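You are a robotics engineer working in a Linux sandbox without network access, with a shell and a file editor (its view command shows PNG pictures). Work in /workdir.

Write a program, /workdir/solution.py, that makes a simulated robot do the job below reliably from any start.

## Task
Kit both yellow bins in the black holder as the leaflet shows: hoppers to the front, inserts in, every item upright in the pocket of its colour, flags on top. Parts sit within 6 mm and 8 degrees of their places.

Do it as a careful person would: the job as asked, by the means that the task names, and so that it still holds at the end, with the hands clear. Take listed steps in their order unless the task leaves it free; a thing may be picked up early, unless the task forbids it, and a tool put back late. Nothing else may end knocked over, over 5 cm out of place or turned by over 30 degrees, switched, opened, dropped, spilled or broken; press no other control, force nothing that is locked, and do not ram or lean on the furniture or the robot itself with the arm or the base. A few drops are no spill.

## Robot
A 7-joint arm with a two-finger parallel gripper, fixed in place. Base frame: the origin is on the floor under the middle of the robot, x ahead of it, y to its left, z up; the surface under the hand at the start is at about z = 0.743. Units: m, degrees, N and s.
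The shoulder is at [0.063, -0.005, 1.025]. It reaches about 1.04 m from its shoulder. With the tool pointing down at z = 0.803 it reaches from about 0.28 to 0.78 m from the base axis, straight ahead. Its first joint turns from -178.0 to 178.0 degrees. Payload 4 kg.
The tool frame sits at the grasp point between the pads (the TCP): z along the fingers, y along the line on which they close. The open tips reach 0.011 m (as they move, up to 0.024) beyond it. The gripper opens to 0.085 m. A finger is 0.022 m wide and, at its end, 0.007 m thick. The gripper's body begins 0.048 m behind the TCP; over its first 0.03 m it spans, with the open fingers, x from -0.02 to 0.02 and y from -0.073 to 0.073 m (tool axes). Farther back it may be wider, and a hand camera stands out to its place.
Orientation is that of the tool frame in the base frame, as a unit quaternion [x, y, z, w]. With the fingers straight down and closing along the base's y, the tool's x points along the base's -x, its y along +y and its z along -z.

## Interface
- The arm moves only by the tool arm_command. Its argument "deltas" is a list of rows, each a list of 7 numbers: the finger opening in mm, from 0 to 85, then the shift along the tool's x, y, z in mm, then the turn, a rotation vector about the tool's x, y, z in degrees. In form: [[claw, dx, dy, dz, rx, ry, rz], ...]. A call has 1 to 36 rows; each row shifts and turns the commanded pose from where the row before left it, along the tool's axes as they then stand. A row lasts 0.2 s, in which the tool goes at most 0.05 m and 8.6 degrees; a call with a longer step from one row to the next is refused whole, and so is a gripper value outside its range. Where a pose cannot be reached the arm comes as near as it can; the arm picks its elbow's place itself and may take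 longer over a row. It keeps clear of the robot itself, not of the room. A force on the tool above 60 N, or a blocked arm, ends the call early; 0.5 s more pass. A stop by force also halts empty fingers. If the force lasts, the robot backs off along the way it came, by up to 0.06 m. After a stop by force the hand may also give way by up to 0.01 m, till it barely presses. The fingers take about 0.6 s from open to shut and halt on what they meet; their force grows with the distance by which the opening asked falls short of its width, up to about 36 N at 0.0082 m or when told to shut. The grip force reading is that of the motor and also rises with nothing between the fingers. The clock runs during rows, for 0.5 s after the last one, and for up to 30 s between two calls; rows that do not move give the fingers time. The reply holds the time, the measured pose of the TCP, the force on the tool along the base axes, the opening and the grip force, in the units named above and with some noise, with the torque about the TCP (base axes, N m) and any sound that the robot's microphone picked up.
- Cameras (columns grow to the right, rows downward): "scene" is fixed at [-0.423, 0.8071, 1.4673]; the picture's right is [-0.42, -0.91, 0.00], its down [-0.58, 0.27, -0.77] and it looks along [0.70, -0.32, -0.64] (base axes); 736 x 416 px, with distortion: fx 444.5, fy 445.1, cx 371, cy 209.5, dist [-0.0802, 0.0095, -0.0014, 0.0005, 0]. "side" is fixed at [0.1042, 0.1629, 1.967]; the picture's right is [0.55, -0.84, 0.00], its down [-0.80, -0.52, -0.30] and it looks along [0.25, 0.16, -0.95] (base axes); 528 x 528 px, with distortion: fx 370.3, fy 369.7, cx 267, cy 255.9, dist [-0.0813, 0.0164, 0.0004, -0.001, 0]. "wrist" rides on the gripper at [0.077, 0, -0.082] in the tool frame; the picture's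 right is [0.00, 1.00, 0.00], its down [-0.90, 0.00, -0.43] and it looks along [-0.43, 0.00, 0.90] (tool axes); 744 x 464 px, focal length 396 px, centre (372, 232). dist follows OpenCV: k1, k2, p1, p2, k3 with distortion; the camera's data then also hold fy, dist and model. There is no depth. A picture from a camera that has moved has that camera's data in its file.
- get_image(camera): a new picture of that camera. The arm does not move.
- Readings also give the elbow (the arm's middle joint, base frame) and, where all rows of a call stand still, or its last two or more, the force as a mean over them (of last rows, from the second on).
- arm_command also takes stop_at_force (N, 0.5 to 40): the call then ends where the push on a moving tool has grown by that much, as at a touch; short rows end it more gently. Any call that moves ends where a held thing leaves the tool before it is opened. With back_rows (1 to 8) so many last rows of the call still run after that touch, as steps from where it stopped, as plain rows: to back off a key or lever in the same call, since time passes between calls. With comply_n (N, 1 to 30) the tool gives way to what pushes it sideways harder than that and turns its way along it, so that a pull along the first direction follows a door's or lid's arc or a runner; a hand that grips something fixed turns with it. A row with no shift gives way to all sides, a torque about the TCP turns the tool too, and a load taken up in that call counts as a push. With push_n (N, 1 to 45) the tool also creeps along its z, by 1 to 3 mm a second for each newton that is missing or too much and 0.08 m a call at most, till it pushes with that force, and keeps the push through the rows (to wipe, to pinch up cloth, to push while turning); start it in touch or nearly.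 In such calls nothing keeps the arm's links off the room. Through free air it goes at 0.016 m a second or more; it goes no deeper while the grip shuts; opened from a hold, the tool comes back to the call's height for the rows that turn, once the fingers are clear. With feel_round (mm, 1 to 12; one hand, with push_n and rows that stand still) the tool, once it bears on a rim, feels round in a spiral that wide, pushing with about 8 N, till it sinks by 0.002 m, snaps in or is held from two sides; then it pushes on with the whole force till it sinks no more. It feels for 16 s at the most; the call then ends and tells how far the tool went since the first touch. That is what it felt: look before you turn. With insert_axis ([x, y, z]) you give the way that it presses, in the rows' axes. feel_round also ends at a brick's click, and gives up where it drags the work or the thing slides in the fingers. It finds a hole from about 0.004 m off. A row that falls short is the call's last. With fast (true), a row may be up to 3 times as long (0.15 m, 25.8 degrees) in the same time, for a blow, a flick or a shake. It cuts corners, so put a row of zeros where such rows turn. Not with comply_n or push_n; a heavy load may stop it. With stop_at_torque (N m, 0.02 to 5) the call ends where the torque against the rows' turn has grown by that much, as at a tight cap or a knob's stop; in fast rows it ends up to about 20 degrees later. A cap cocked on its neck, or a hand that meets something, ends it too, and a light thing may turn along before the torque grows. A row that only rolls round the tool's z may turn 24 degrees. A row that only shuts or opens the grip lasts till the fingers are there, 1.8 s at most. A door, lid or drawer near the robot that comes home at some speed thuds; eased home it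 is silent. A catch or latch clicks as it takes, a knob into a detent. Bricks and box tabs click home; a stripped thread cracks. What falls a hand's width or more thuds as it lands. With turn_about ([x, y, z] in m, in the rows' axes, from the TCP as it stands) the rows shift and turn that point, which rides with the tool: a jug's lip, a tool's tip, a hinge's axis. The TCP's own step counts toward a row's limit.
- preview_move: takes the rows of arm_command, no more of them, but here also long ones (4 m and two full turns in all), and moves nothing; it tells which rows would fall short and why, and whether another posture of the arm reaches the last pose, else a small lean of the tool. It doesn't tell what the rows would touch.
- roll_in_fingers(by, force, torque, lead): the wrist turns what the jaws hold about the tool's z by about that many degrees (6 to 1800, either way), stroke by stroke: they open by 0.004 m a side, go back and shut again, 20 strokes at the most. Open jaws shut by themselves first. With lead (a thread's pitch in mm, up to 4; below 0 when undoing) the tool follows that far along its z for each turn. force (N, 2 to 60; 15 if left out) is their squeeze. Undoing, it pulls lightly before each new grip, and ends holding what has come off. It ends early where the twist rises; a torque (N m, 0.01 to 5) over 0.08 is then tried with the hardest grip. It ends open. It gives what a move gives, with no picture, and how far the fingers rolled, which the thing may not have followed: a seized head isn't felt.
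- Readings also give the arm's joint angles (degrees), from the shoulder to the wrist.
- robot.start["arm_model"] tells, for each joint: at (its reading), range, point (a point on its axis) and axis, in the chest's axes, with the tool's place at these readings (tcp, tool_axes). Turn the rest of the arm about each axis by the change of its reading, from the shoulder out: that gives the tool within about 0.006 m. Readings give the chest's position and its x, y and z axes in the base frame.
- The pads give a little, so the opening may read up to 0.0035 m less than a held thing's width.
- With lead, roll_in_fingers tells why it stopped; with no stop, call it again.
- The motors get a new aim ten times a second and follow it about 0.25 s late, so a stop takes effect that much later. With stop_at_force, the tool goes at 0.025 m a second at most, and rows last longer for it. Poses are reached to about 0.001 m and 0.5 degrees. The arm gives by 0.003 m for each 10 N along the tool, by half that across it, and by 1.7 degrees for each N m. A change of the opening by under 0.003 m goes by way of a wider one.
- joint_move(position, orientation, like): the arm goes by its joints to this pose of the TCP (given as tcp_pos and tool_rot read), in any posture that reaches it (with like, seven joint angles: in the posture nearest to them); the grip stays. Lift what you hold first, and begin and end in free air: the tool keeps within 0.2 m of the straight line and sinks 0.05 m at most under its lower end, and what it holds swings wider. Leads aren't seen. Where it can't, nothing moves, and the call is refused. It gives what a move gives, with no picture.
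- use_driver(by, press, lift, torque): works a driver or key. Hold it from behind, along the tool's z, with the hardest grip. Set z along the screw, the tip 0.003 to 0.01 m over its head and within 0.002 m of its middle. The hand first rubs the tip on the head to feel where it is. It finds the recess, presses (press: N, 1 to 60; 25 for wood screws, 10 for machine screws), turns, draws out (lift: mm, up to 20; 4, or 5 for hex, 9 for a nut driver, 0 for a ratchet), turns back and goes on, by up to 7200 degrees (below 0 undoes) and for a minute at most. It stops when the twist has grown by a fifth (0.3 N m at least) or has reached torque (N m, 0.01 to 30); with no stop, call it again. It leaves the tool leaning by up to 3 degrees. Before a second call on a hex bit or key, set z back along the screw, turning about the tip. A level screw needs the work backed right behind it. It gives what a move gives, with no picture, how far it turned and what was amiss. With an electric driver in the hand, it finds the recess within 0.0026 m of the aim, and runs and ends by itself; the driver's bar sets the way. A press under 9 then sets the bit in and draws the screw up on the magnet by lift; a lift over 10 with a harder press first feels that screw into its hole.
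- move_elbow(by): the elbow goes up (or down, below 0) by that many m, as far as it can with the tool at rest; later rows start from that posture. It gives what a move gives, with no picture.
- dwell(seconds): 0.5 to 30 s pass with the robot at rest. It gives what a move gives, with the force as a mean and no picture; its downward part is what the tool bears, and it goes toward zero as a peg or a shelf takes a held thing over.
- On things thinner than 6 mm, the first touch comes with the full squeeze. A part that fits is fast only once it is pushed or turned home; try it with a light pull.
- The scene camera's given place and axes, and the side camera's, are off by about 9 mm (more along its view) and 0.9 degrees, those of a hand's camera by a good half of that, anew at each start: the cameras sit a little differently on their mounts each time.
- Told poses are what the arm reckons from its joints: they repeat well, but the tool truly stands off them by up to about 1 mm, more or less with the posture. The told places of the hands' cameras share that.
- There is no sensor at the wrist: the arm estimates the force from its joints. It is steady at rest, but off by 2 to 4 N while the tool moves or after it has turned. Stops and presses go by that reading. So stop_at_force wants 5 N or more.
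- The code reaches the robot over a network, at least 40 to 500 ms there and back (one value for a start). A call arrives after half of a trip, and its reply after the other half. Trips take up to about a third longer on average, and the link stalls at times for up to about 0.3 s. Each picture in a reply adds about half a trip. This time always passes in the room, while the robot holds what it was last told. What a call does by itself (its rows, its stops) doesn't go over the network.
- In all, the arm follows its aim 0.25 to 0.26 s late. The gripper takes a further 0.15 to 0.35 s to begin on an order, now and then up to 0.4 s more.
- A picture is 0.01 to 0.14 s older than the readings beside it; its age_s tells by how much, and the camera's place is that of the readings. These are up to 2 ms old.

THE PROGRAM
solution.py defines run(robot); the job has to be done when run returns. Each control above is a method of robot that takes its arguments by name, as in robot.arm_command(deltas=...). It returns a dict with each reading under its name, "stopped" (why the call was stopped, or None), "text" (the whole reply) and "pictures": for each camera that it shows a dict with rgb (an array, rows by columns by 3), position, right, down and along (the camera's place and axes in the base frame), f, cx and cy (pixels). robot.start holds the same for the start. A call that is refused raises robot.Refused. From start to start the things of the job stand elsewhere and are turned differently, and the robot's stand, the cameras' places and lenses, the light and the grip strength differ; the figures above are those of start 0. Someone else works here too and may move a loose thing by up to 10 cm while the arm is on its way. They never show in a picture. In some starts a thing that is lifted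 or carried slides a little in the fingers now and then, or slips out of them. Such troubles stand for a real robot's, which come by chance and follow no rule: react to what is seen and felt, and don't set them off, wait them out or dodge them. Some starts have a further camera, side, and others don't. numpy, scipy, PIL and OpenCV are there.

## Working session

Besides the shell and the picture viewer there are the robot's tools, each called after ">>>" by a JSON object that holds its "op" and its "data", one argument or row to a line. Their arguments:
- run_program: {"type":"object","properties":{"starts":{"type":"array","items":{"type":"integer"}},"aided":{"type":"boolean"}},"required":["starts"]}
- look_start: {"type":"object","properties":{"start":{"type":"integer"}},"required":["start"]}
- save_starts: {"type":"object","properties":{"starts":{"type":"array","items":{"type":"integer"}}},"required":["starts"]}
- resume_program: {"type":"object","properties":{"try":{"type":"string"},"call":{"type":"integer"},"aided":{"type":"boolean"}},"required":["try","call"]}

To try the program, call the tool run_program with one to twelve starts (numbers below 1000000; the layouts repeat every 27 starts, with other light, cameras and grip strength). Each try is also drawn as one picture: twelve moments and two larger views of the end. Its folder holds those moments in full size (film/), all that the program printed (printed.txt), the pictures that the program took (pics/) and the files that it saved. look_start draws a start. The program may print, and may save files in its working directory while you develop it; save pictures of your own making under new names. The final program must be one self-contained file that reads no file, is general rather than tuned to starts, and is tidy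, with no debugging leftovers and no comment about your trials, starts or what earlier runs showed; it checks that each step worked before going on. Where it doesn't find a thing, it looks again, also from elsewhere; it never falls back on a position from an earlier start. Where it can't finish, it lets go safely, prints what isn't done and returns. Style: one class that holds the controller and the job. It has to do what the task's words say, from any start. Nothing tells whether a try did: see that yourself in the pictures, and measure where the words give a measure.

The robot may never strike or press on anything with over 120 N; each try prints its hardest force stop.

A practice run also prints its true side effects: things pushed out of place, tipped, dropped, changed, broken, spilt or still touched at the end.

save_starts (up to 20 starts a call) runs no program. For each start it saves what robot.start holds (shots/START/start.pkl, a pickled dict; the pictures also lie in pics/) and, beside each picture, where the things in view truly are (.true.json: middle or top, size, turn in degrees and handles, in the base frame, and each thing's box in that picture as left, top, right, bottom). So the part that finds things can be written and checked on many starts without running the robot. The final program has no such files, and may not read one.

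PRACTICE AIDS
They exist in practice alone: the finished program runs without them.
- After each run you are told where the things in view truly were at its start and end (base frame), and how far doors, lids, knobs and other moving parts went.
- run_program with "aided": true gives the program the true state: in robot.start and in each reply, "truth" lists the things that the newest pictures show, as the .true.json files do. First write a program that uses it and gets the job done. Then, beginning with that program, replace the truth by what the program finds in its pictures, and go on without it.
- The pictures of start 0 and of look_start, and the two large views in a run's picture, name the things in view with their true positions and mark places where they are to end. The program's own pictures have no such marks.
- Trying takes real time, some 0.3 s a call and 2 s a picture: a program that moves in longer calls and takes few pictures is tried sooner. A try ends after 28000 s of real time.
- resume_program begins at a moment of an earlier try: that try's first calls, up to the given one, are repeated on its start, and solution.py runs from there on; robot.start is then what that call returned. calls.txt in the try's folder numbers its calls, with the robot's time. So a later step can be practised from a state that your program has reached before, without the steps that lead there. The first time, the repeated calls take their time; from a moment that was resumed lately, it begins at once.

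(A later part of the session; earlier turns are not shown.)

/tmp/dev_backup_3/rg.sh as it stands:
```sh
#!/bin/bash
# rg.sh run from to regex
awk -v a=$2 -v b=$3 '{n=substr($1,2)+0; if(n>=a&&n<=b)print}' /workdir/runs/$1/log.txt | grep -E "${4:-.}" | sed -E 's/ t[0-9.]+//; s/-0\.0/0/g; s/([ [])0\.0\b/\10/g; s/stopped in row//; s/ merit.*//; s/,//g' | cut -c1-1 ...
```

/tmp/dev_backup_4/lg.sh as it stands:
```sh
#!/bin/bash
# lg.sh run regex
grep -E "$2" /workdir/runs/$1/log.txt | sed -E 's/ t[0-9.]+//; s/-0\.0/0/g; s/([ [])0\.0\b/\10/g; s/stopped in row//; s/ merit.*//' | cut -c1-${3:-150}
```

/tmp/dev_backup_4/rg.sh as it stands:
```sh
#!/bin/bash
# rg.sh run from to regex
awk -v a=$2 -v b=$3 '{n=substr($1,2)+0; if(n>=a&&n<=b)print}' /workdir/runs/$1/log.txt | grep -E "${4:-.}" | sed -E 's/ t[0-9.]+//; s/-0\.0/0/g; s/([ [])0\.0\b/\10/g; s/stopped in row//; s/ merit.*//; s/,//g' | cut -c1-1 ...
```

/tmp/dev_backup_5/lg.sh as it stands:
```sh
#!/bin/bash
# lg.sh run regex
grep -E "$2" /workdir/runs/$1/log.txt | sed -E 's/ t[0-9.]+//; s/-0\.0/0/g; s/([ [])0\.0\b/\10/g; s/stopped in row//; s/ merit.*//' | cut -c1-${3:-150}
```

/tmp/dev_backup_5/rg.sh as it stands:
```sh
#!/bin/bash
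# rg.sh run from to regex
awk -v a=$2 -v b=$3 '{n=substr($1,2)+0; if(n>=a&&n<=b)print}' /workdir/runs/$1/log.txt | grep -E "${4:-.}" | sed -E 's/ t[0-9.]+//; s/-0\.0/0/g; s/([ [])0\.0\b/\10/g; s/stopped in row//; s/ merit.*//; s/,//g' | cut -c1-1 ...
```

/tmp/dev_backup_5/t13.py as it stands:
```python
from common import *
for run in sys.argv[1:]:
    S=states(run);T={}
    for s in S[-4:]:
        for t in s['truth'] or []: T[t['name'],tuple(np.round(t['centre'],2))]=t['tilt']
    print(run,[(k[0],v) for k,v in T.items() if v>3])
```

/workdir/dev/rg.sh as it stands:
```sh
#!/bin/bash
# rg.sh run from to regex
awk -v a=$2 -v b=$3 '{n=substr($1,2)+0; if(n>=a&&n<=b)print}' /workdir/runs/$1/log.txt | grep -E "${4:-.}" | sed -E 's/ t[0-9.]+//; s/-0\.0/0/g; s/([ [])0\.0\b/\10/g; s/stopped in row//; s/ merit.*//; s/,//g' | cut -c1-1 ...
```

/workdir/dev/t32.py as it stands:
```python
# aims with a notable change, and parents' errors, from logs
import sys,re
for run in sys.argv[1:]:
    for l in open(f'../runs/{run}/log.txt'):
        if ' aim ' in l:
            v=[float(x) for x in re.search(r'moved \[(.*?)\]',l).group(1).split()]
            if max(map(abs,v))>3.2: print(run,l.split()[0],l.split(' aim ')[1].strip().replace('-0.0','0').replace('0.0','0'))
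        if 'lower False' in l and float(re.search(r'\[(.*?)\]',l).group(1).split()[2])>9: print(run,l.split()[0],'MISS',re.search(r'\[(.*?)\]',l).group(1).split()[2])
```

>>> {"op": "run_program", "data": {
  "starts": [68,69,70,71,72,73,74,75],
  "aided": true
}}

```text
start 68: the program ran to its end; ended at 937 s after 433 calls; force stops 0; side effects: none; picture: runs/028_start68/film.png
truly, at the start (base frame, m): pocket insert middle [0.296, 0.551, 0.802], turned 42.0 degrees; kit bin middle [0.093, 0.642, 0.803], turned 141.0 degrees; chain spray can middle [0.285, 0.373, 0.804], turned 64.0 degrees; grease cartridge middle [0.602, 0.063, 0.806], turned 144.0 degrees; threadlocker bottle middle [0.653, -0.073, 0.801], turned -51.0 degrees; oil bottle middle [0.246, 0.448, 0.801], turned -18.0 degrees; sensor carton middle [0.746, 0.263, 0.799], turned -118.0 degrees; fuse carton middle [0.397, 0.642, 0.799], turned 36.0 degrees; kit flag middle [0.487, 0.526, 0.767], turned -38.0 degrees; pocket insert middle [0.762, 0.089, 0.802], turned 44.0 degrees; kit bin middle [0.864, -0.142, 0.803], turned 137.0 degrees; safety pin carton middle [0.733, -0.081, 0.799], turned 28.0 degrees; shim carton middle [0.174, 0.482, 0.799], turned 156.0 degrees; floor anchor middle [0.562, 0.018, 0.811], turned -51.0 degrees; floor anchor middle [0.601, -0.027, 0.811], turned -48.0 degrees; resin cartridge middle [0.601, 0.421, 0.806], turned -65.0 degrees
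truly, at the end (base frame, m): pocket insert middle [0.426, 0.335, 0.812], turned -44.0 degrees; kit bin middle [0.418, 0.327, 0.809], turned 136.0 degrees; chain spray can middle [0.452, 0.402, 0.818], turned 101.0 degrees; grease cartridge middle [0.493, 0.363, 0.82], turned 99.0 degrees; threadlocker bottle middle [0.401, 0.36, 0.815], turned -75.0 degrees; oil bottle middle [0.453, 0.309, 0.815], turned -135.0 degrees; sensor carton middle [0.36, 0.307, 0.813], turned -44.0 degrees; fuse carton middle [0.401, 0.267, 0.813], turned -45.0 degrees; kit flag middle [0.426, 0.335, 0.88], turned -45.0 degrees; pocket insert middle [0.548, 0.213, 0.812], turned -45.0 degrees; kit bin middle [0.539, 0.205, 0.809], turned 135.0 degrees; safety pin carton middle [0.574, 0.28, 0.813], turned -45.0 degrees; shim carton middle [0.614, 0.24, 0.813], turned -45.0 degrees; floor anchor middle [0.574, 0.187, 0.819], turned -91.0 degrees; floor anchor middle [0.522, 0.239, 0.819], turned -95.0 degrees; resin cartridge middle [0.482, 0.186, 0.82], turned -154.0 degrees
purple bottle: slipped out of the fingers
Both kits are complete.

start 69: the program ran to its end; ended at 826 s after 409 calls; force stops 0; side effects: none; picture: runs/028_start69/film.png
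truly, at the start (base frame, m): pocket insert middle [0.232, 0.535, 0.802], turned 46.0 degrees; kit bin middle [0.047, 0.711, 0.803], turned 154.0 degrees; chain spray can middle [0.212, 0.402, 0.804], turned -53.0 degrees; grease cartridge middle [0.628, 0.349, 0.806], turned -12.0 degrees; threadlocker bottle middle [0.7, -0.041, 0.801], turned -33.0 degrees; oil bottle middle [0.117, 0.399, 0.801], turned -47.0 degrees; sensor carton middle [0.482, 0.032, 0.799], turned -19.0 degrees; fuse carton middle [0.142, 0.444, 0.799], turned -41.0 degrees; kit flag middle [0.364, 0.608, 0.767], turned -43.0 degrees; pocket insert middle [0.704, 0.098, 0.802], turned 47.0 degrees; kit bin middle [0.823, -0.084, 0.803], turned 134.0 degrees; safety pin carton middle [0.515, -0.026, 0.799], turned -161.0 degrees; shim carton middle [0.083, 0.531, 0.799], turned 53.0 degrees; floor anchor middle [0.537, 0.069, 0.811], turned -20.0 degrees; floor anchor middle [0.593, 0.05, 0.811], turned -17.0 degrees; resin cartridge middle [0.158, 0.346, 0.806], turned -138.0 degrees
truly, at the end (base frame, m): pocket insert middle [0.353, 0.334, 0.812], turned -44.0 degrees; kit bin middle [0.346, 0.326, 0.809], turned 135.0 degrees; chain spray can middle [0.379, 0.4, 0.818], turned 7.0 degrees; grease cartridge middle [0.42, 0.362, 0.82], turned -90.0 degrees; threadlocker bottle middle [0.327, 0.36, 0.815], turned 107.0 degrees; oil bottle middle [0.379, 0.309, 0.815], turned -166.0 degrees; sensor carton middle [0.286, 0.307, 0.813], turned 135.0 degrees; fuse carton middle [0.327, 0.267, 0.813], turned 136.0 degrees; kit flag middle [0.354, 0.334, 0.88], turned -44.0 degrees; pocket insert middle [0.475, 0.213, 0.812], turned -45.0 degrees; kit bin middle [0.467, 0.206, 0.809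], turned 135.0 degrees; safety pin carton middle [0.502, 0.279, 0.813], turned 135.0 degrees; shim carton middle [0.54, 0.24, 0.813], turned -45.0 degrees; floor anchor middle [0.501, 0.187, 0.819], turned -68.0 degrees; floor anchor middle [0.449, 0.239, 0.819], turned -63.0 degrees; resin cartridge middle [0.409, 0.186, 0.82], turned 104.0 degrees
white insert: slipped out of the fingers
Both kits are complete.

start 70: the program ran to its end; ended at 1117 s after 476 calls; force stops 0; side effects: none; picture: runs/028_start70/film.png
truly, at the start (base frame, m): pocket insert middle [0.281, 0.55, 0.802], turned 46.0 degrees; kit bin middle [0.077, 0.719, 0.803], turned 154.0 degrees; chain spray can middle [0.519, 0.532, 0.804], turned 143.0 degrees; grease cartridge middle [0.711, 0.29, 0.806], turned 154.0 degrees; threadlocker bottle middle [0.596, -0.015, 0.801], turned -35.0 degrees; oil bottle middle [0.192, 0.508, 0.801], turned -44.0 degrees; sensor carton middle [0.596, 0.086, 0.799], turned -59.0 degrees; fuse carton middle [0.43, 0.588, 0.799], turned -135.0 degrees; kit flag middle [0.366, 0.625, 0.767], turned -56.0 degrees; pocket insert middle [0.706, 0.13, 0.802], turned 49.0 degrees; kit bin middle [0.848, -0.032, 0.803], turned 136.0 degrees; safety pin carton middle [0.679, -0.01, 0.799], turned -124.0 degrees; shim carton middle [0.088, 0.491, 0.799], turned 168.0 degrees; floor anchor middle [0.511, 0.062, 0.811], turned -38.0 degrees; floor anchor middle [0.559, 0.026, 0.811], turned -35.0 degrees; resin cartridge middle [0.499, 0.46, 0.806], turned 0.0 degrees
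truly, at the end (base frame, m): pocket insert middle [0.392, 0.369, 0.812], turned -46.0 degrees; kit bin middle [0.383, 0.361, 0.809], turned 135.0 degrees; chain spray can middle [0.42, 0.435, 0.818], turned -126.0 degrees; grease cartridge middle [0.459, 0.394, 0.82], turned -110.0 degrees; threadlocker bottle middle [0.366, 0.394, 0.815], turned 105.0 degrees; oil bottle middle [0.418, 0.342, 0.815], turned 160.0 degrees; sensor carton middle [0.325, 0.341, 0.813], turned 135.0 degrees; fuse carton middle [0.365, 0.301, 0.813], turned -46.0 degrees; kit flag middle [0.392, 0.369, 0.88], turned -46.0 degrees; pocket insert middle [0.514, 0.248, 0.812], turned -45.0 degrees; kit bin middle [0.505, 0.24, 0.809], turned 135.0 degrees; safety pin carton middle [0.541, 0.313, 0.813], turned 135.0 degrees; shim carton middle [0.582, 0.274, 0.813], turned -45.0 degrees; floor anchor middle [0.488, 0.274, 0.819], turned -90.0 degrees; floor anchor middle [0.541, 0.222, 0.819], turned -90.0 degrees; resin cartridge middle [0.448, 0.222, 0.82], turned -96.0 degrees
red cartridge: slipped out of the fingers
red cartridge: slipped out of the fingers
white cartridge: slipped out of the fingers
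Both kits are complete.

start 71: the program ran to its end; ended at 918 s after 409 calls; force stops 0; side effects: none; picture: runs/028_start71/film.png
truly, at the start (base frame, m): pocket insert middle [0.216, 0.627, 0.802], turned 46.0 degrees; kit bin middle [0.049, 0.786, 0.803], turned 151.0 degrees; chain spray can middle [0.2, 0.469, 0.804], turned 133.0 degrees; grease cartridge middle [0.677, 0.392, 0.806], turned 90.0 degrees; threadlocker bottle middle [0.588, -0.013, 0.801], turned -33.0 degrees; oil bottle middle [0.138, 0.44, 0.801], turned -38.0 degrees; sensor carton middle [0.548, 0.139, 0.799], turned -22.0 degrees; fuse carton middle [0.563, 0.532, 0.799], turned -55.0 degrees; kit flag middle [0.364, 0.657, 0.767], turned -40.0 degrees; pocket insert middle [0.686, 0.179, 0.802], turned 44.0 degrees; kit bin middle [0.871, 0.035, 0.803], turned 154.0 degrees; safety pin carton middle [0.644, 0.021, 0.799], turned -110.0 degrees; shim carton middle [0.02, 0.545, 0.799], turned -137.0 degrees; floor anchor middle [0.503, 0.098, 0.811], turned -54.0 degrees; floor anchor middle [0.54, 0.05, 0.811], turned -51.0 degrees; resin cartridge middle [0.165, 0.535, 0.806], turned 74.0 degrees
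truly, at the end (base frame, m): pocket insert middle [0.355, 0.406, 0.812], turned -45.0 degrees; kit bin middle [0.346, 0.398, 0.809], turned 135.0 degrees; chain spray can middle [0.382, 0.473, 0.818], turned -169.0 degrees; grease cartridge middle [0.422, 0.433, 0.82], turned -167.0 degrees; threadlocker bottle middle [0.33, 0.433, 0.815], turned 106.0 degrees; oil bottle middle [0.382, 0.38, 0.815], turned 17.0 degrees; sensor carton middle [0.289, 0.38, 0.813], turned 136.0 degrees; fuse carton middle [0.33, 0.34, 0.813], turned -45.0 degrees; kit flag middle [0.356, 0.407, 0.88], turned -45.0 degrees; pocket insert middle [0.477, 0.283, 0.812], turned -45.0 degrees; kit bin middle [0.468, 0.275, 0.809], turned 135.0 degrees; safety pin carton middle [0.504, 0.35, 0.813], turned 135.0 degrees; shim carton middle [0.542, 0.31, 0.813], turned 135.0 degrees; floor anchor middle [0.451, 0.309, 0.819], turned -123.0 degrees; floor anchor middle [0.504, 0.258, 0.819], turned -108.0 degrees; resin cartridge middle [0.411, 0.257, 0.82], turned -43.0 degrees
Both kits are complete.

start 72: the program ran to its end; ended at 929 s after 417 calls; force stops 0; side effects: none; picture: runs/028_start72/film.png
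truly, at the start (base frame, m): pocket insert middle [0.216, 0.604, 0.802], turned 41.0 degrees; kit bin middle [0.023, 0.742, 0.803], turned 151.0 degrees; chain spray can middle [0.507, 0.512, 0.804], turned -74.0 degrees; grease cartridge middle [0.701, 0.285, 0.806], turned -136.0 degrees; threadlocker bottle middle [0.61, -0.014, 0.801], turned -63.0 degrees; oil bottle middle [0.139, 0.472, 0.801], turned -62.0 degrees; sensor carton middle [0.606, 0.069, 0.799], turned -49.0 degrees; fuse carton middle [0.412, 0.752, 0.799], turned 34.0 degrees; kit flag middle [0.352, 0.654, 0.767], turned -38.0 degrees; pocket insert middle [0.668, 0.172, 0.802], turned 41.0 degrees; kit bin middle [0.864, 0.017, 0.803], turned 118.0 degrees; safety pin carton middle [0.551, 0.131, 0.799], turned 3.0 degrees; shim carton middle [0.399, 0.599, 0.799], turned -6.0 degrees; floor anchor middle [0.502, 0.083, 0.811], turned -46.0 degrees; floor anchor middle [0.545, 0.041, 0.811], turned -43.0 degrees; resin cartridge middle [0.185, 0.415, 0.806], turned -3.0 degrees
truly, at the end (base frame, m): pocket insert middle [0.356, 0.406, 0.812], turned -45.0 degrees; kit bin middle [0.347, 0.397, 0.809], turned 135.0 degrees; chain spray can middle [0.383, 0.472, 0.818], turned 19.0 degrees; grease cartridge middle [0.423, 0.433, 0.82], turned -3.0 degrees; threadlocker bottle middle [0.33, 0.431, 0.815], turned 83.0 degrees; oil bottle middle [0.383, 0.38, 0.815], turned 1.0 degrees; sensor carton middle [0.288, 0.379, 0.813], turned 135.0 degrees; fuse carton middle [0.33, 0.34, 0.813], turned -45.0 degrees; kit flag middle [0.356, 0.406, 0.88], turned -45.0 degrees; pocket insert middle [0.477, 0.284, 0.812], turned -45.0 degrees; kit bin middle [0.469, 0.276, 0.809], turned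 135.0 degrees; safety pin carton middle [0.505, 0.351, 0.813], turned -46.0 degrees; shim carton middle [0.543, 0.311, 0.813], turned -45.0 degrees; floor anchor middle [0.451, 0.311, 0.819], turned -106.0 degrees; floor anchor middle [0.503, 0.258, 0.819], turned -105.0 degrees; resin cartridge middle [0.411, 0.258, 0.82], turned -157.0 degrees
steel anchor: not where it was
steel anchor: not where it was
Both kits are complete.

start 73: the program ran to its end; ended at 896 s after 420 calls; force stops 0; side effects: none; picture: runs/028_start73/film.png
truly, at the start (base frame, m): pocket insert middle [0.167, 0.609, 0.802], turned 45.0 degrees; kit bin middle [-0.009, 0.796, 0.803], turned 118.0 degrees; chain spray can middle [0.247, 0.818, 0.804], turned 142.0 degrees; grease cartridge middle [0.493, 0.156, 0.806], turned 43.0 degrees; threadlocker bottle middle [0.486, 0.021, 0.801], turned -67.0 degrees; oil bottle middle [0.024, 0.494, 0.801], turned -15.0 degrees; sensor carton middle [0.585, 0.02, 0.799], turned 65.0 degrees; fuse carton middle [0.125, 0.485, 0.799], turned 166.0 degrees; kit flag middle [0.304, 0.655, 0.767], turned -44.0 degrees; pocket insert middle [0.607, 0.177, 0.802], turned 43.0 degrees; kit bin middle [0.761, -0.032, 0.803], turned 150.0 degrees; safety pin carton middle [0.545, 0.067, 0.799], turned -67.0 degrees; shim carton middle [0.075, 0.408, 0.799], turned 128.0 degrees; floor anchor middle [0.395, 0.1, 0.811], turned -50.0 degrees; floor anchor middle [0.435, 0.055, 0.811], turned -47.0 degrees; resin cartridge middle [0.161, 0.427, 0.806], turned -138.0 degrees
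truly, at the end (base frame, m): pocket insert middle [0.285, 0.401, 0.812], turned -45.0 degrees; kit bin middle [0.276, 0.396, 0.809], turned 135.0 degrees; chain spray can middle [0.311, 0.468, 0.818], turned -159.0 degrees; grease cartridge middle [0.351, 0.428, 0.82], turned 168.0 degrees; threadlocker bottle middle [0.259, 0.427, 0.815], turned 60.0 degrees; oil bottle middle [0.311, 0.374, 0.815], turned 29.0 degrees; sensor carton middle [0.218, 0.374, 0.813], turned 135.0 degrees; fuse carton middle [0.258, 0.333, 0.813], turned 135.0 degrees; kit flag middle [0.285, 0.4, 0.88], turned -45.0 degrees; pocket insert middle [0.406, 0.281, 0.812], turned -45.0 degrees; kit bin middle [0.398, 0.274, 0.809], turned 135.0 degrees; safety pin carton middle [0.432, 0.348, 0.813], turned -45.0 degrees; shim carton middle [0.472, 0.306, 0.813], turned -45.0 degrees; floor anchor middle [0.38, 0.308, 0.819], turned -118.0 degrees; floor anchor middle [0.432, 0.254, 0.819], turned -107.0 degrees; resin cartridge middle [0.34, 0.254, 0.82], turned 38.0 degrees
white insert: not where it was
Both kits are complete.

start 74: the program ran to its end; ended at 1030 s after 448 calls; force stops 0; side effects: none; picture: runs/028_start74/film.png
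truly, at the start (base frame, m): pocket insert middle [0.273, 0.502, 0.802], turned 45.0 degrees; kit bin middle [0.121, 0.669, 0.803], turned 133.0 degrees; chain spray can middle [0.281, 0.339, 0.804], turned 16.0 degrees; grease cartridge middle [0.561, 0.058, 0.806], turned -49.0 degrees; threadlocker bottle middle [0.63, -0.133, 0.801], turned -58.0 degrees; oil bottle middle [0.165, 0.321, 0.801], turned -42.0 degrees; sensor carton middle [0.706, 0.273, 0.799], turned 67.0 degrees; fuse carton middle [0.36, 0.675, 0.799], turned -165.0 degrees; kit flag middle [0.392, 0.54, 0.767], turned -42.0 degrees; pocket insert middle [0.732, 0.055, 0.802], turned 42.0 degrees; kit bin middle [0.876, -0.121, 0.803], turned -39.0 degrees; safety pin carton middle [0.649, -0.059, 0.799], turned 110.0 degrees; shim carton middle [0.2, 0.429, 0.799], turned 113.0 degrees; floor anchor middle [0.523, -0.006, 0.811], turned -40.0 degrees; floor anchor middle [0.569, -0.043, 0.811], turned -37.0 degrees; resin cartridge middle [0.275, 0.185, 0.806], turned 153.0 degrees
truly, at the end (base frame, m): pocket insert middle [0.39, 0.299, 0.812], turned -45.0 degrees; kit bin middle [0.383, 0.292, 0.809], turned 135.0 degrees; chain spray can middle [0.418, 0.365, 0.818], turned 24.0 degrees; grease cartridge middle [0.457, 0.325, 0.82], turned -67.0 degrees; threadlocker bottle middle [0.365, 0.326, 0.815], turned 87.0 degrees; oil bottle middle [0.417, 0.273, 0.815], turned -152.0 degrees; sensor carton middle [0.325, 0.273, 0.813], turned 135.0 degrees; fuse carton middle [0.364, 0.233, 0.813], turned 135.0 degrees; kit flag middle [0.389, 0.299, 0.88], turned 135.0 degrees; pocket insert middle [0.512, 0.179, 0.812], turned -45.0 degrees; kit bin middle [0.503, 0.17, 0.809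], turned 135.0 degrees; safety pin carton middle [0.54, 0.246, 0.813], turned 135.0 degrees; shim carton middle [0.579, 0.206, 0.813], turned -45.0 degrees; floor anchor middle [0.539, 0.154, 0.819], turned -90.0 degrees; floor anchor middle [0.486, 0.205, 0.819], turned -77.0 degrees; resin cartridge middle [0.445, 0.153, 0.82], turned 59.0 degrees
Both kits are complete.

start 75: the program ran to its end; ended at 1336 s after 521 calls; force stops 0; side effects: none; picture: runs/028_start75/film.png
truly, at the start (base frame, m): pocket insert middle [0.344, 0.503, 0.802], turned 45.0 degrees; kit bin middle [0.117, 0.631, 0.803], turned -30.0 degrees; chain spray can middle [0.333, 0.353, 0.804], turned 176.0 degrees; grease cartridge middle [0.596, 0.398, 0.806], turned 34.0 degrees; threadlocker bottle middle [0.708, -0.098, 0.801], turned -64.0 degrees; oil bottle middle [0.22, 0.362, 0.801], turned -48.0 degrees; sensor carton middle [0.778, 0.211, 0.799], turned -169.0 degrees; fuse carton middle [0.277, 0.401, 0.799], turned -56.0 degrees; kit flag middle [0.54, 0.484, 0.767], turned -41.0 degrees; pocket insert middle [0.793, 0.033, 0.802], turned 50.0 degrees; kit bin middle [0.951, -0.129, 0.803], turned -30.0 degrees; safety pin carton middle [0.748, -0.133, 0.799], turned -156.0 degrees; shim carton middle [0.186, 0.41, 0.799], turned 17.0 degrees; floor anchor middle [0.623, -0.001, 0.811], turned -60.0 degrees; floor anchor middle [0.654, -0.053, 0.811], turned -57.0 degrees; resin cartridge middle [0.28, 0.292, 0.806], turned -97.0 degrees
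truly, at the end (base frame, m): pocket insert middle [0.459, 0.297, 0.812], turned -45.0 degrees; kit bin middle [0.452, 0.29, 0.809], turned 135.0 degrees; chain spray can middle [0.487, 0.363, 0.818], turned 42.0 degrees; grease cartridge middle [0.526, 0.323, 0.82], turned -45.0 degrees; threadlocker bottle middle [0.432, 0.323, 0.815], turned -77.0 degrees; oil bottle middle [0.485, 0.271, 0.815], turned -163.0 degrees; sensor carton middle [0.391, 0.27, 0.813], turned 135.0 degrees; fuse carton middle [0.431, 0.229, 0.813], turned 135.0 degrees; kit flag middle [0.459, 0.296, 0.88], turned -45.0 degrees; pocket insert middle [0.584, 0.176, 0.812], turned -45.0 degrees; kit bin middle [0.575, 0.169, 0.809], turned 135.0 degrees; safety pin carton middle [0.611, 0.242, 0.813], turned 136.0 degrees; shim carton middle [0.65, 0.201, 0.813], turned -45.0 degrees; floor anchor middle [0.557, 0.202, 0.819], turned -111.0 degrees; floor anchor middle [0.61, 0.15, 0.819], turned -91.0 degrees; resin cartridge middle [0.517, 0.148, 0.82], turned -150.0 degrees
yellow bin: couldn't be set down there
orange can: slipped out of the fingers
Both kits are complete.
```

```bash
cd /workdir/dev; python3 t32.py 028_start{68,69,70,71,72,73,74} | cut -c1-130; for r in $(seq 68 75); do python3 t13.py 028_start$r; done | cut -c1-150 | tr '\n' ' '; echo; ./lg.sh 028_start72 'confirm steel|PICK steel|SAY' 120; ./lg.sh 027_start67 'confirm steel|PICK steel|SAY' 120; n=$(grep "couldn't" ../runs/028_start75/log.txt | cut -d' ' -f1 | tr -d '#'); ./rg.sh 028_start75 $((n-90)) $((n+22)) 'PICK|aim|lower F|REFUSED|SAY|shows' | tail -42
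```

```text
028_start70 #456 MISS 16.9
028_start72 #94 blue insert 0.99 moved [-0.2 0 -7.4 -0.1 0 0.1] err [-0.9 0 0.3 0 0.2 0]
028_start72 #96 blue insert 0.99 moved [-0.1 0 -7.3 0 0 0.1] err [-0.1 0 0.7 0.5 0.2 0]
028_start72 #98 MISS 9.1
028_start72 #364 MISS 10.3
028_start74 #378 MISS 17.6
028_start74 #385 MISS 18.4
028_start74 #392 MISS 19.5
028_start74 #399 MISS 18.5
028_start68 [] 028_start69 [] 028_start70 [] 028_start71 [] 028_start72 [] 028_start73 [] 028_start74 [] 028_start75 [] 
#221 PICK steel anchor tilt 0 at [0. 0.] w 12 depth 0 cant 0 z 139 lean 0 final True
#224 fit confirm steel anchor 0.35 moved [0.1 0.8 0 0 0 2.0] err [-12.4 -1.0 0.8 0 0 0]
#226 fit confirm steel anchor 0.29 moved [0.7 2.4 0 0 0 0] err [-12.0 1.5 0.8 0 0 0]
#226 LOSE confirm steel anchor [-12.4 -1.0 0.8 0 0 0]
#226 SAY steel anchor: not where it was
#236 PICK steel anchor tilt 0 at [0. 0.] w 12 depth 0 cant 0 z 139 lean 0 final True
#239 fit confirm steel anchor 0.73 moved [-0.6 -0.1 0 0 0 -1.8] err [-0.6 -0.4 0.8 0 0 0]
#241 fit confirm steel anchor 0.83 moved [0.2 0 0 0 0 1.2] err [-0.5 -0.4 0.8 0 0 0]
#243 fit confirm steel anchor 0.94 moved [0.3 -0.3 0 0 0 0] err [-0.1 -0.6 0.8 0 0 0]
#256 PICK steel anchor tilt 0 at [0. 0.] w 12 depth 0 cant 0 z 139 lean 0 final True
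#259 fit confirm steel anchor 0.29 moved [0.8 1.3 0 0 0 -1.5] err [9.3 10.5 0.8 0 0 0]
#259 LOSE confirm steel anchor [8.5 9.1 0.8 0 0 0]
#259 SAY steel anchor: not where it was
#269 PICK steel anchor tilt 0 at [0. 0.] w 12 depth 0 cant 0 z 139 lean 0 final True
#272 fit confirm steel anchor 0.76 moved [-0.5 0.1 0 0 0 -2.8] err [-1.0 -0.3 0.8 0 0 0]
#274 fit confirm steel anchor 0.84 moved [0.6 -0.3 0 0 0 1.3] err [-0.3 -0.5 0.8 0 0 0]
#276 fit confirm steel anchor 0.89 moved [0 0 0 0 0 0] err [-0.4 -0.5 0.8 0 0 0]
#417 SAY Both kits are complete.
#230 PICK steel anchor tilt 0 at [0. 0.] w 12 depth 0 cant 0 z 139 lean 0 final True
#233 fit confirm steel anchor 0.83 moved [0.1 -0.3 0 0 0 -2.6] err [1.0 0.3 0.3 0 0 0]
#235 fit confirm steel anchor 0.82 moved [-0.1 0.1 0 0 0 0.2] err [1.0 0.4 0.3 0 0 0]
#237 fit confirm steel anchor 0.92 moved [-0.3 -0.1 0 0 0 0] err [0.7 0.4 0.3 0 0 0]
#250 PICK steel anchor tilt 0 at [0. 0.] w 12 depth 0 cant 0 z 139 lean 0 final True
#253 fit confirm steel anchor 0.34 moved [-10.4 -0.3 0 0 0 -0.2] err [-18.4 -3.6 0.3 0 0 0]
#253 LOSE confirm steel anchor [-8.3 -5.8 0.3 0 0 0]
#253 SAY steel anchor: not where it was
#263 PICK steel anchor tilt 0 at [0. 0.] w 12 depth 0 cant 0 z 139 lean 0 final True
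#266 fit confirm steel anchor 0.89 moved [-0.5 -0.3 0 0 0 -1.5] err [0.8 -0.3 0.3 0 0 0]
#268 fit confirm steel anchor 0.84 moved [0.1 0 0 0 0 -0.3] err [0.9 -0.3 0.3 0 0 0]
#270 fit confirm steel anchor 0.92 moved [0.2 0.1 0 0 0 0] err [1.0 -0.2 0.3 0 0 0]
#446 SAY Both kits are complete.
#67 aim yellow bin 0.71 moved [-30.8 5.1 22.8 3.0 18.0 -0.5] err [-0.8 0.5 2.6 0 12.0 13.0]
#68 move lower False  [-60.3 10.4 104.8 11.3 0.9 -0.2] F [-1.4 -0.1 -1.1] 11.7
#69 move lower False  [-57.9 10.0 135.5 11.0 0.8 -0.2] F [0.1 -0.7 -2.1] 11.7
#72 aim yellow bin 0.65 moved [-27.7 5.5 25.9 3.0 17.1 -0.5] err [-3.1 0.9 6.1 -0.1 10.1 12.0]
#74 move lower False  [-60.2 12.7 94.3 9.7 0.3 -0.6] F [1.5 -0.2 -2.9] 11.7
#75 aim yellow bin 0.65 moved [-27.7 5.6 25.9 3.1 17.1 -0.5] err [-2.6 0.3 7.0 0.4 9.7 11.0]
#76 move lower False  [-58.7 13.5 102.2 9.6 0.3 -0.7] F [-0.7 -0.6 -2.0] 11.7
#77 move lower False  [-56.0 12.6 132.9 9.3 0.1 -0.5] F [1.3 -0.1 -1.8] 11.7
#80 aim yellow bin 0.65 moved [-27.8 5.7 25.8 3.1 17.1 -0.5] err [-3.0 0.2 6.6 0.3 9.5 11.0]
#82 move lower False  [-61.8 6.4 83.1 9.0 -0.2 -0.3] F [0.1 -0.4 -1.6] 11.7
#83 aim yellow bin 0.72 moved [-30.5 3.9 23.1 2.5 17.9 -0.4] err [-0.5 1.1 3.6 0.1 9.9 11.0]
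#84 move lower False  [-59.8 6.4 90.4 9.0 -0.1 -0.3] F [0.2 0.3 -1.3] 11.7
#85 move lower False  [-57.9 5.9 121.2 8.7 -0.5 -0.2] F [0.5 0.1 -1.9] 11.7
#88 aim yellow bin 0.72 moved [-30.5 4.0 23.1 2.5 17.9 -0.4] err [-0.5 0.3 3.9 0.1 10.1 11.0]
#90 move lower False  [-59.4 9.7 77.8 9.2 -1.3 -0.2] F [-0.1 -0.7 -3.1] 11.7
#91 aim yellow bin 0.72 moved [-30.4 3.6 23.2 2.3 17.9 -0.4] err [-1.4 0.6 4.0 0 9.3 10.0]
#92 move lower False  [-57.7 9.5 80.4 8.9 -1.2 -0.2] F [0.2 0.8 -0.9] 11.7
#93 move lower False  [-56.3 9.2 116.3 8.8 -1.1 -0.2] F [-0.3 0.9 -2.4] 11.7
#96 aim yellow bin 0.67 moved [-30.1 2.8 23.4 1.9 17.8 -0.3] err [-0.9 1.4 4.2 0 9.2 10.0]
#98 move lower False  [-64.4 11.8 73.4 8.7 -2.0 0] F [0.9 1.7 -1.2] 11.7
#99 aim yellow bin 0.64 moved [-27.8 5.8 25.8 3.2 17.1 -0.5] err [-2.9 -0.1 6.4 0.1 8.0 10.0]
#100 move lower False  [-63.1 12.2 82.7 8.7 -2.1 -0.1] F [0.9 -0.1 -2.1] 11.7
#101 move lower False  [-60.8 12.5 114.6 8.5 -2.0 -0.1] F [-0.4 -0.8 -1.3] 11.7
#104 aim yellow bin 0.67 moved [-27.5 4.4 26.2 2.6 17.0 -0.4] err [-2.8 0.8 7.2 -0.1 8.2 10.0]
#106 move lower False  [-57.9 16.1 74.9 7.8 -1.6 -0.1] F [-0.4 -1.2 -2.3] 11.7
#107 aim yellow bin 0.65 moved [-27.4 4.2 26.2 2.5 17.0 -0.4] err [-2.4 1.0 7.5 0.1 8.0 10.0]
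#108 move lower False  [-57.1 15.7 82.4 7.7 -1.5 -0.1] F [0.1 -0.6 -1.4] 11.7
#109 move lower False  [-54.2 15.7 112.7 7.5 -1.5 -0.1] F [-0.9 -0.1 -0.8] 11.7
#112 aim yellow bin 0.66 moved [-30.2 2.9 23.3 2.0 17.8 -0.4] err [-0.9 1.1 3.8 0 8.9 10.0]
#114 move lower False  [-65.3 3.4 69.0 8.4 -2.3 0] F [-0.1 -0.5 -2.4] 11.7
#115 aim yellow bin 0.64 moved [-27.3 4.0 26.3 2.4 17.0 -0.4] err [-2.6 1.1 7.8 0.2 7.9 9.0]
#116 move lower False  [-64.1 4.0 75.7 8.3 -2.3 -0.1] F [-0.1 -0.7 -0.9] 11.7
#117 move lower False  [-61.7 3.5 106.9 8.1 -2.2 -0.1] F [0.8 0.5 -1.6] 11.7
#119 SAY yellow bin: couldn't be set down there
#132 fit shows green can 0.85 moved [0 0.1 0 0 0 0] err 
#132 fit shows wood anchor rack 0.74 moved [0 -0.1 0 0 0 0.1] err 
#132 fit shows blue insert 0.92 moved [-0.1 -0.1 0 0 0 0] err [-0.1 -1.1 0.5 0.4 0 0]
#132 fit shows purple bottle 0.76 moved [0.1 0 0 0 0 0] err [-0.4 -0.8 0 0 0 0]
#132 fit shows green carton 0.83 moved [0.3 0 0 0 0 0.1] err [0.4 -1.3 0 -0.2 0 0]
#132 fit shows steel anchor 0.7 moved [-0.1 0 0 0 0 0] err [-0.5 -0.6 0 0 0 0]
#132 fit shows brown carton 0.91 moved [0 0 0 0 0 -0.1] err [0 -0.6 0 0.3 0 0]
#132 PICK yellow bin tilt 20 at [ -0. 115.] w 14.5 depth 0 cant 0 z 121 lean 0 final True
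```

```bash
cd /workdir/dev; wc -l p*.py; ./rg.sh 028_start75 40 70 | cut -c1-220 | head -80
```

```text
  311 p1_head.py
  163 p2_motion.py
  345 p3_vision.py
  488 p4_job.py
   29 prof.py
 1336 total
#40 move let_go True  [0.3 -0.2 -1.4 0 -0.1 -0.5] F [-0.3 -0.2 -2.1] 18.5
#41 move put True  [0.4 0.6 -0.2 0 0 0.2] F [-1.1 -0.8 -2.0] 18.5
#42 fit shows yellow bin 0.76 moved [0.2 0.1 0 0 0 -0.2] err [0.1 -0.2 0.2 -0.2 0 0]
#42 PICK yellow bin tilt 0 at [69. 56.] w 11 depth 0 cant 20 z 118 lean 0 final True
#43 fingers 39.0 39.6 0.1 
#45 fit confirm yellow bin 0.77 moved [0.3 0 0 0 0 -0.1] err [-0.4 -1.4 0.2 0.3 0 0]
#46 move pick True  [-0.1 -0.1 -0.8 -0.1 0.1 0] F [-0.6 1.2 -2.0] 39.6
#47 fit confirm yellow bin 0.82 moved [-0.1 0.1 0 0 0 0] err [-0.3 -1.6 0.2 0.3 0 0]
#48 move pick True  [0.7 0.2 0.2 0.3 -0.2 0.1] F [0.3 0.3 0] 39.6
#49 fit confirm yellow bin 0.79 moved [0 -0.2 0 0 0 0] err [-0.2 -1.4 0.2 0.4 0 0]
#50 fingers 1 11.2 38.0 
#51 move pick True  [-0.3 -0.1 -0.1 0.3 -0.1 0] F [1.4 0.5 -2.9] 11.2
#52 move pick True  [-0.4 -1.0 0.9 0.2 0 0] F [-0.2 0.7 -2.4] 11.2
#54 aim yellow bin 0.72 moved [-35.7 -0.7 20.9 0.3 20.0 -0.1] err [-1.7 1.0 -4.0 -0.3 19.5 18.0]
#56 aim yellow bin 0.72 moved [-30.9 4.9 23.0 2.9 18.1 -0.4] err [-1.0 0.5 2.3 -0.4 17.9 19.0]
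#57 move put True  [-4.0 2.2 -2.1 14.8 2.1 -0.2] F [-0.4 0 -3.2] 11.7
#58 move lower False  [-62.1 10.0 118.6 13.6 1.8 -0.3] F [0 0 -1.0] 11.7
#59 aim yellow bin 0.72 moved [-30.7 4.8 23.0 2.9 18.0 -0.4] err [-0.8 0.2 2.7 -0.1 13.7 15.0]
#60 move lower False  [-60.7 10.2 120.8 12.9 1.8 -0.6] F [-0.5 0 -2.0] 11.7
#61 move lower False  [-58.7 9.7 151.5 12.3 1.3 -0.5] F [-1.1 0.1 -2.3] 11.7
#62 move put False  [-1.7 0.5 -38.2 0.6 -0.2 0.1] F [1.1 -0.5 -3.2] 11.7
#63 move put False  [-1.5 2.6 -19.8 13.5 1.3 -0.4] F [-0.9 -0.7 -2.5] 11.7
#64 aim yellow bin 0.72 moved [-30.8 5.0 22.9 3.0 18.0 -0.5] err [-0.9 0.5 2.5 0 13.0 14.0]
#65 move put False  [-3.6 2.5 -20.1 12.8 1.1 -0.4] F [0.7 0.5 -2.2] 11.7
#66 move lower False  [-61.9 10.9 101.5 11.7 0.8 -0.3] F [-0.1 -0.7 -0.2] 11.7
#67 aim yellow bin 0.71 moved [-30.8 5.1 22.8 3.0 18.0 -0.5] err [-0.8 0.5 2.6 0 12.0 13.0]
#68 move lower False  [-60.3 10.4 104.8 11.3 0.9 -0.2] F [-1.4 -0.1 -1.1] 11.7
#69 move lower False  [-57.9 10.0 135.5 11.0 0.8 -0.2] F [0.1 -0.7 -2.1] 11.7
#70 move put False  [-1.9 0.6 -38.2 0.4 -0.6 0.2] F [-0.3 0 -3.4] 11.7
```

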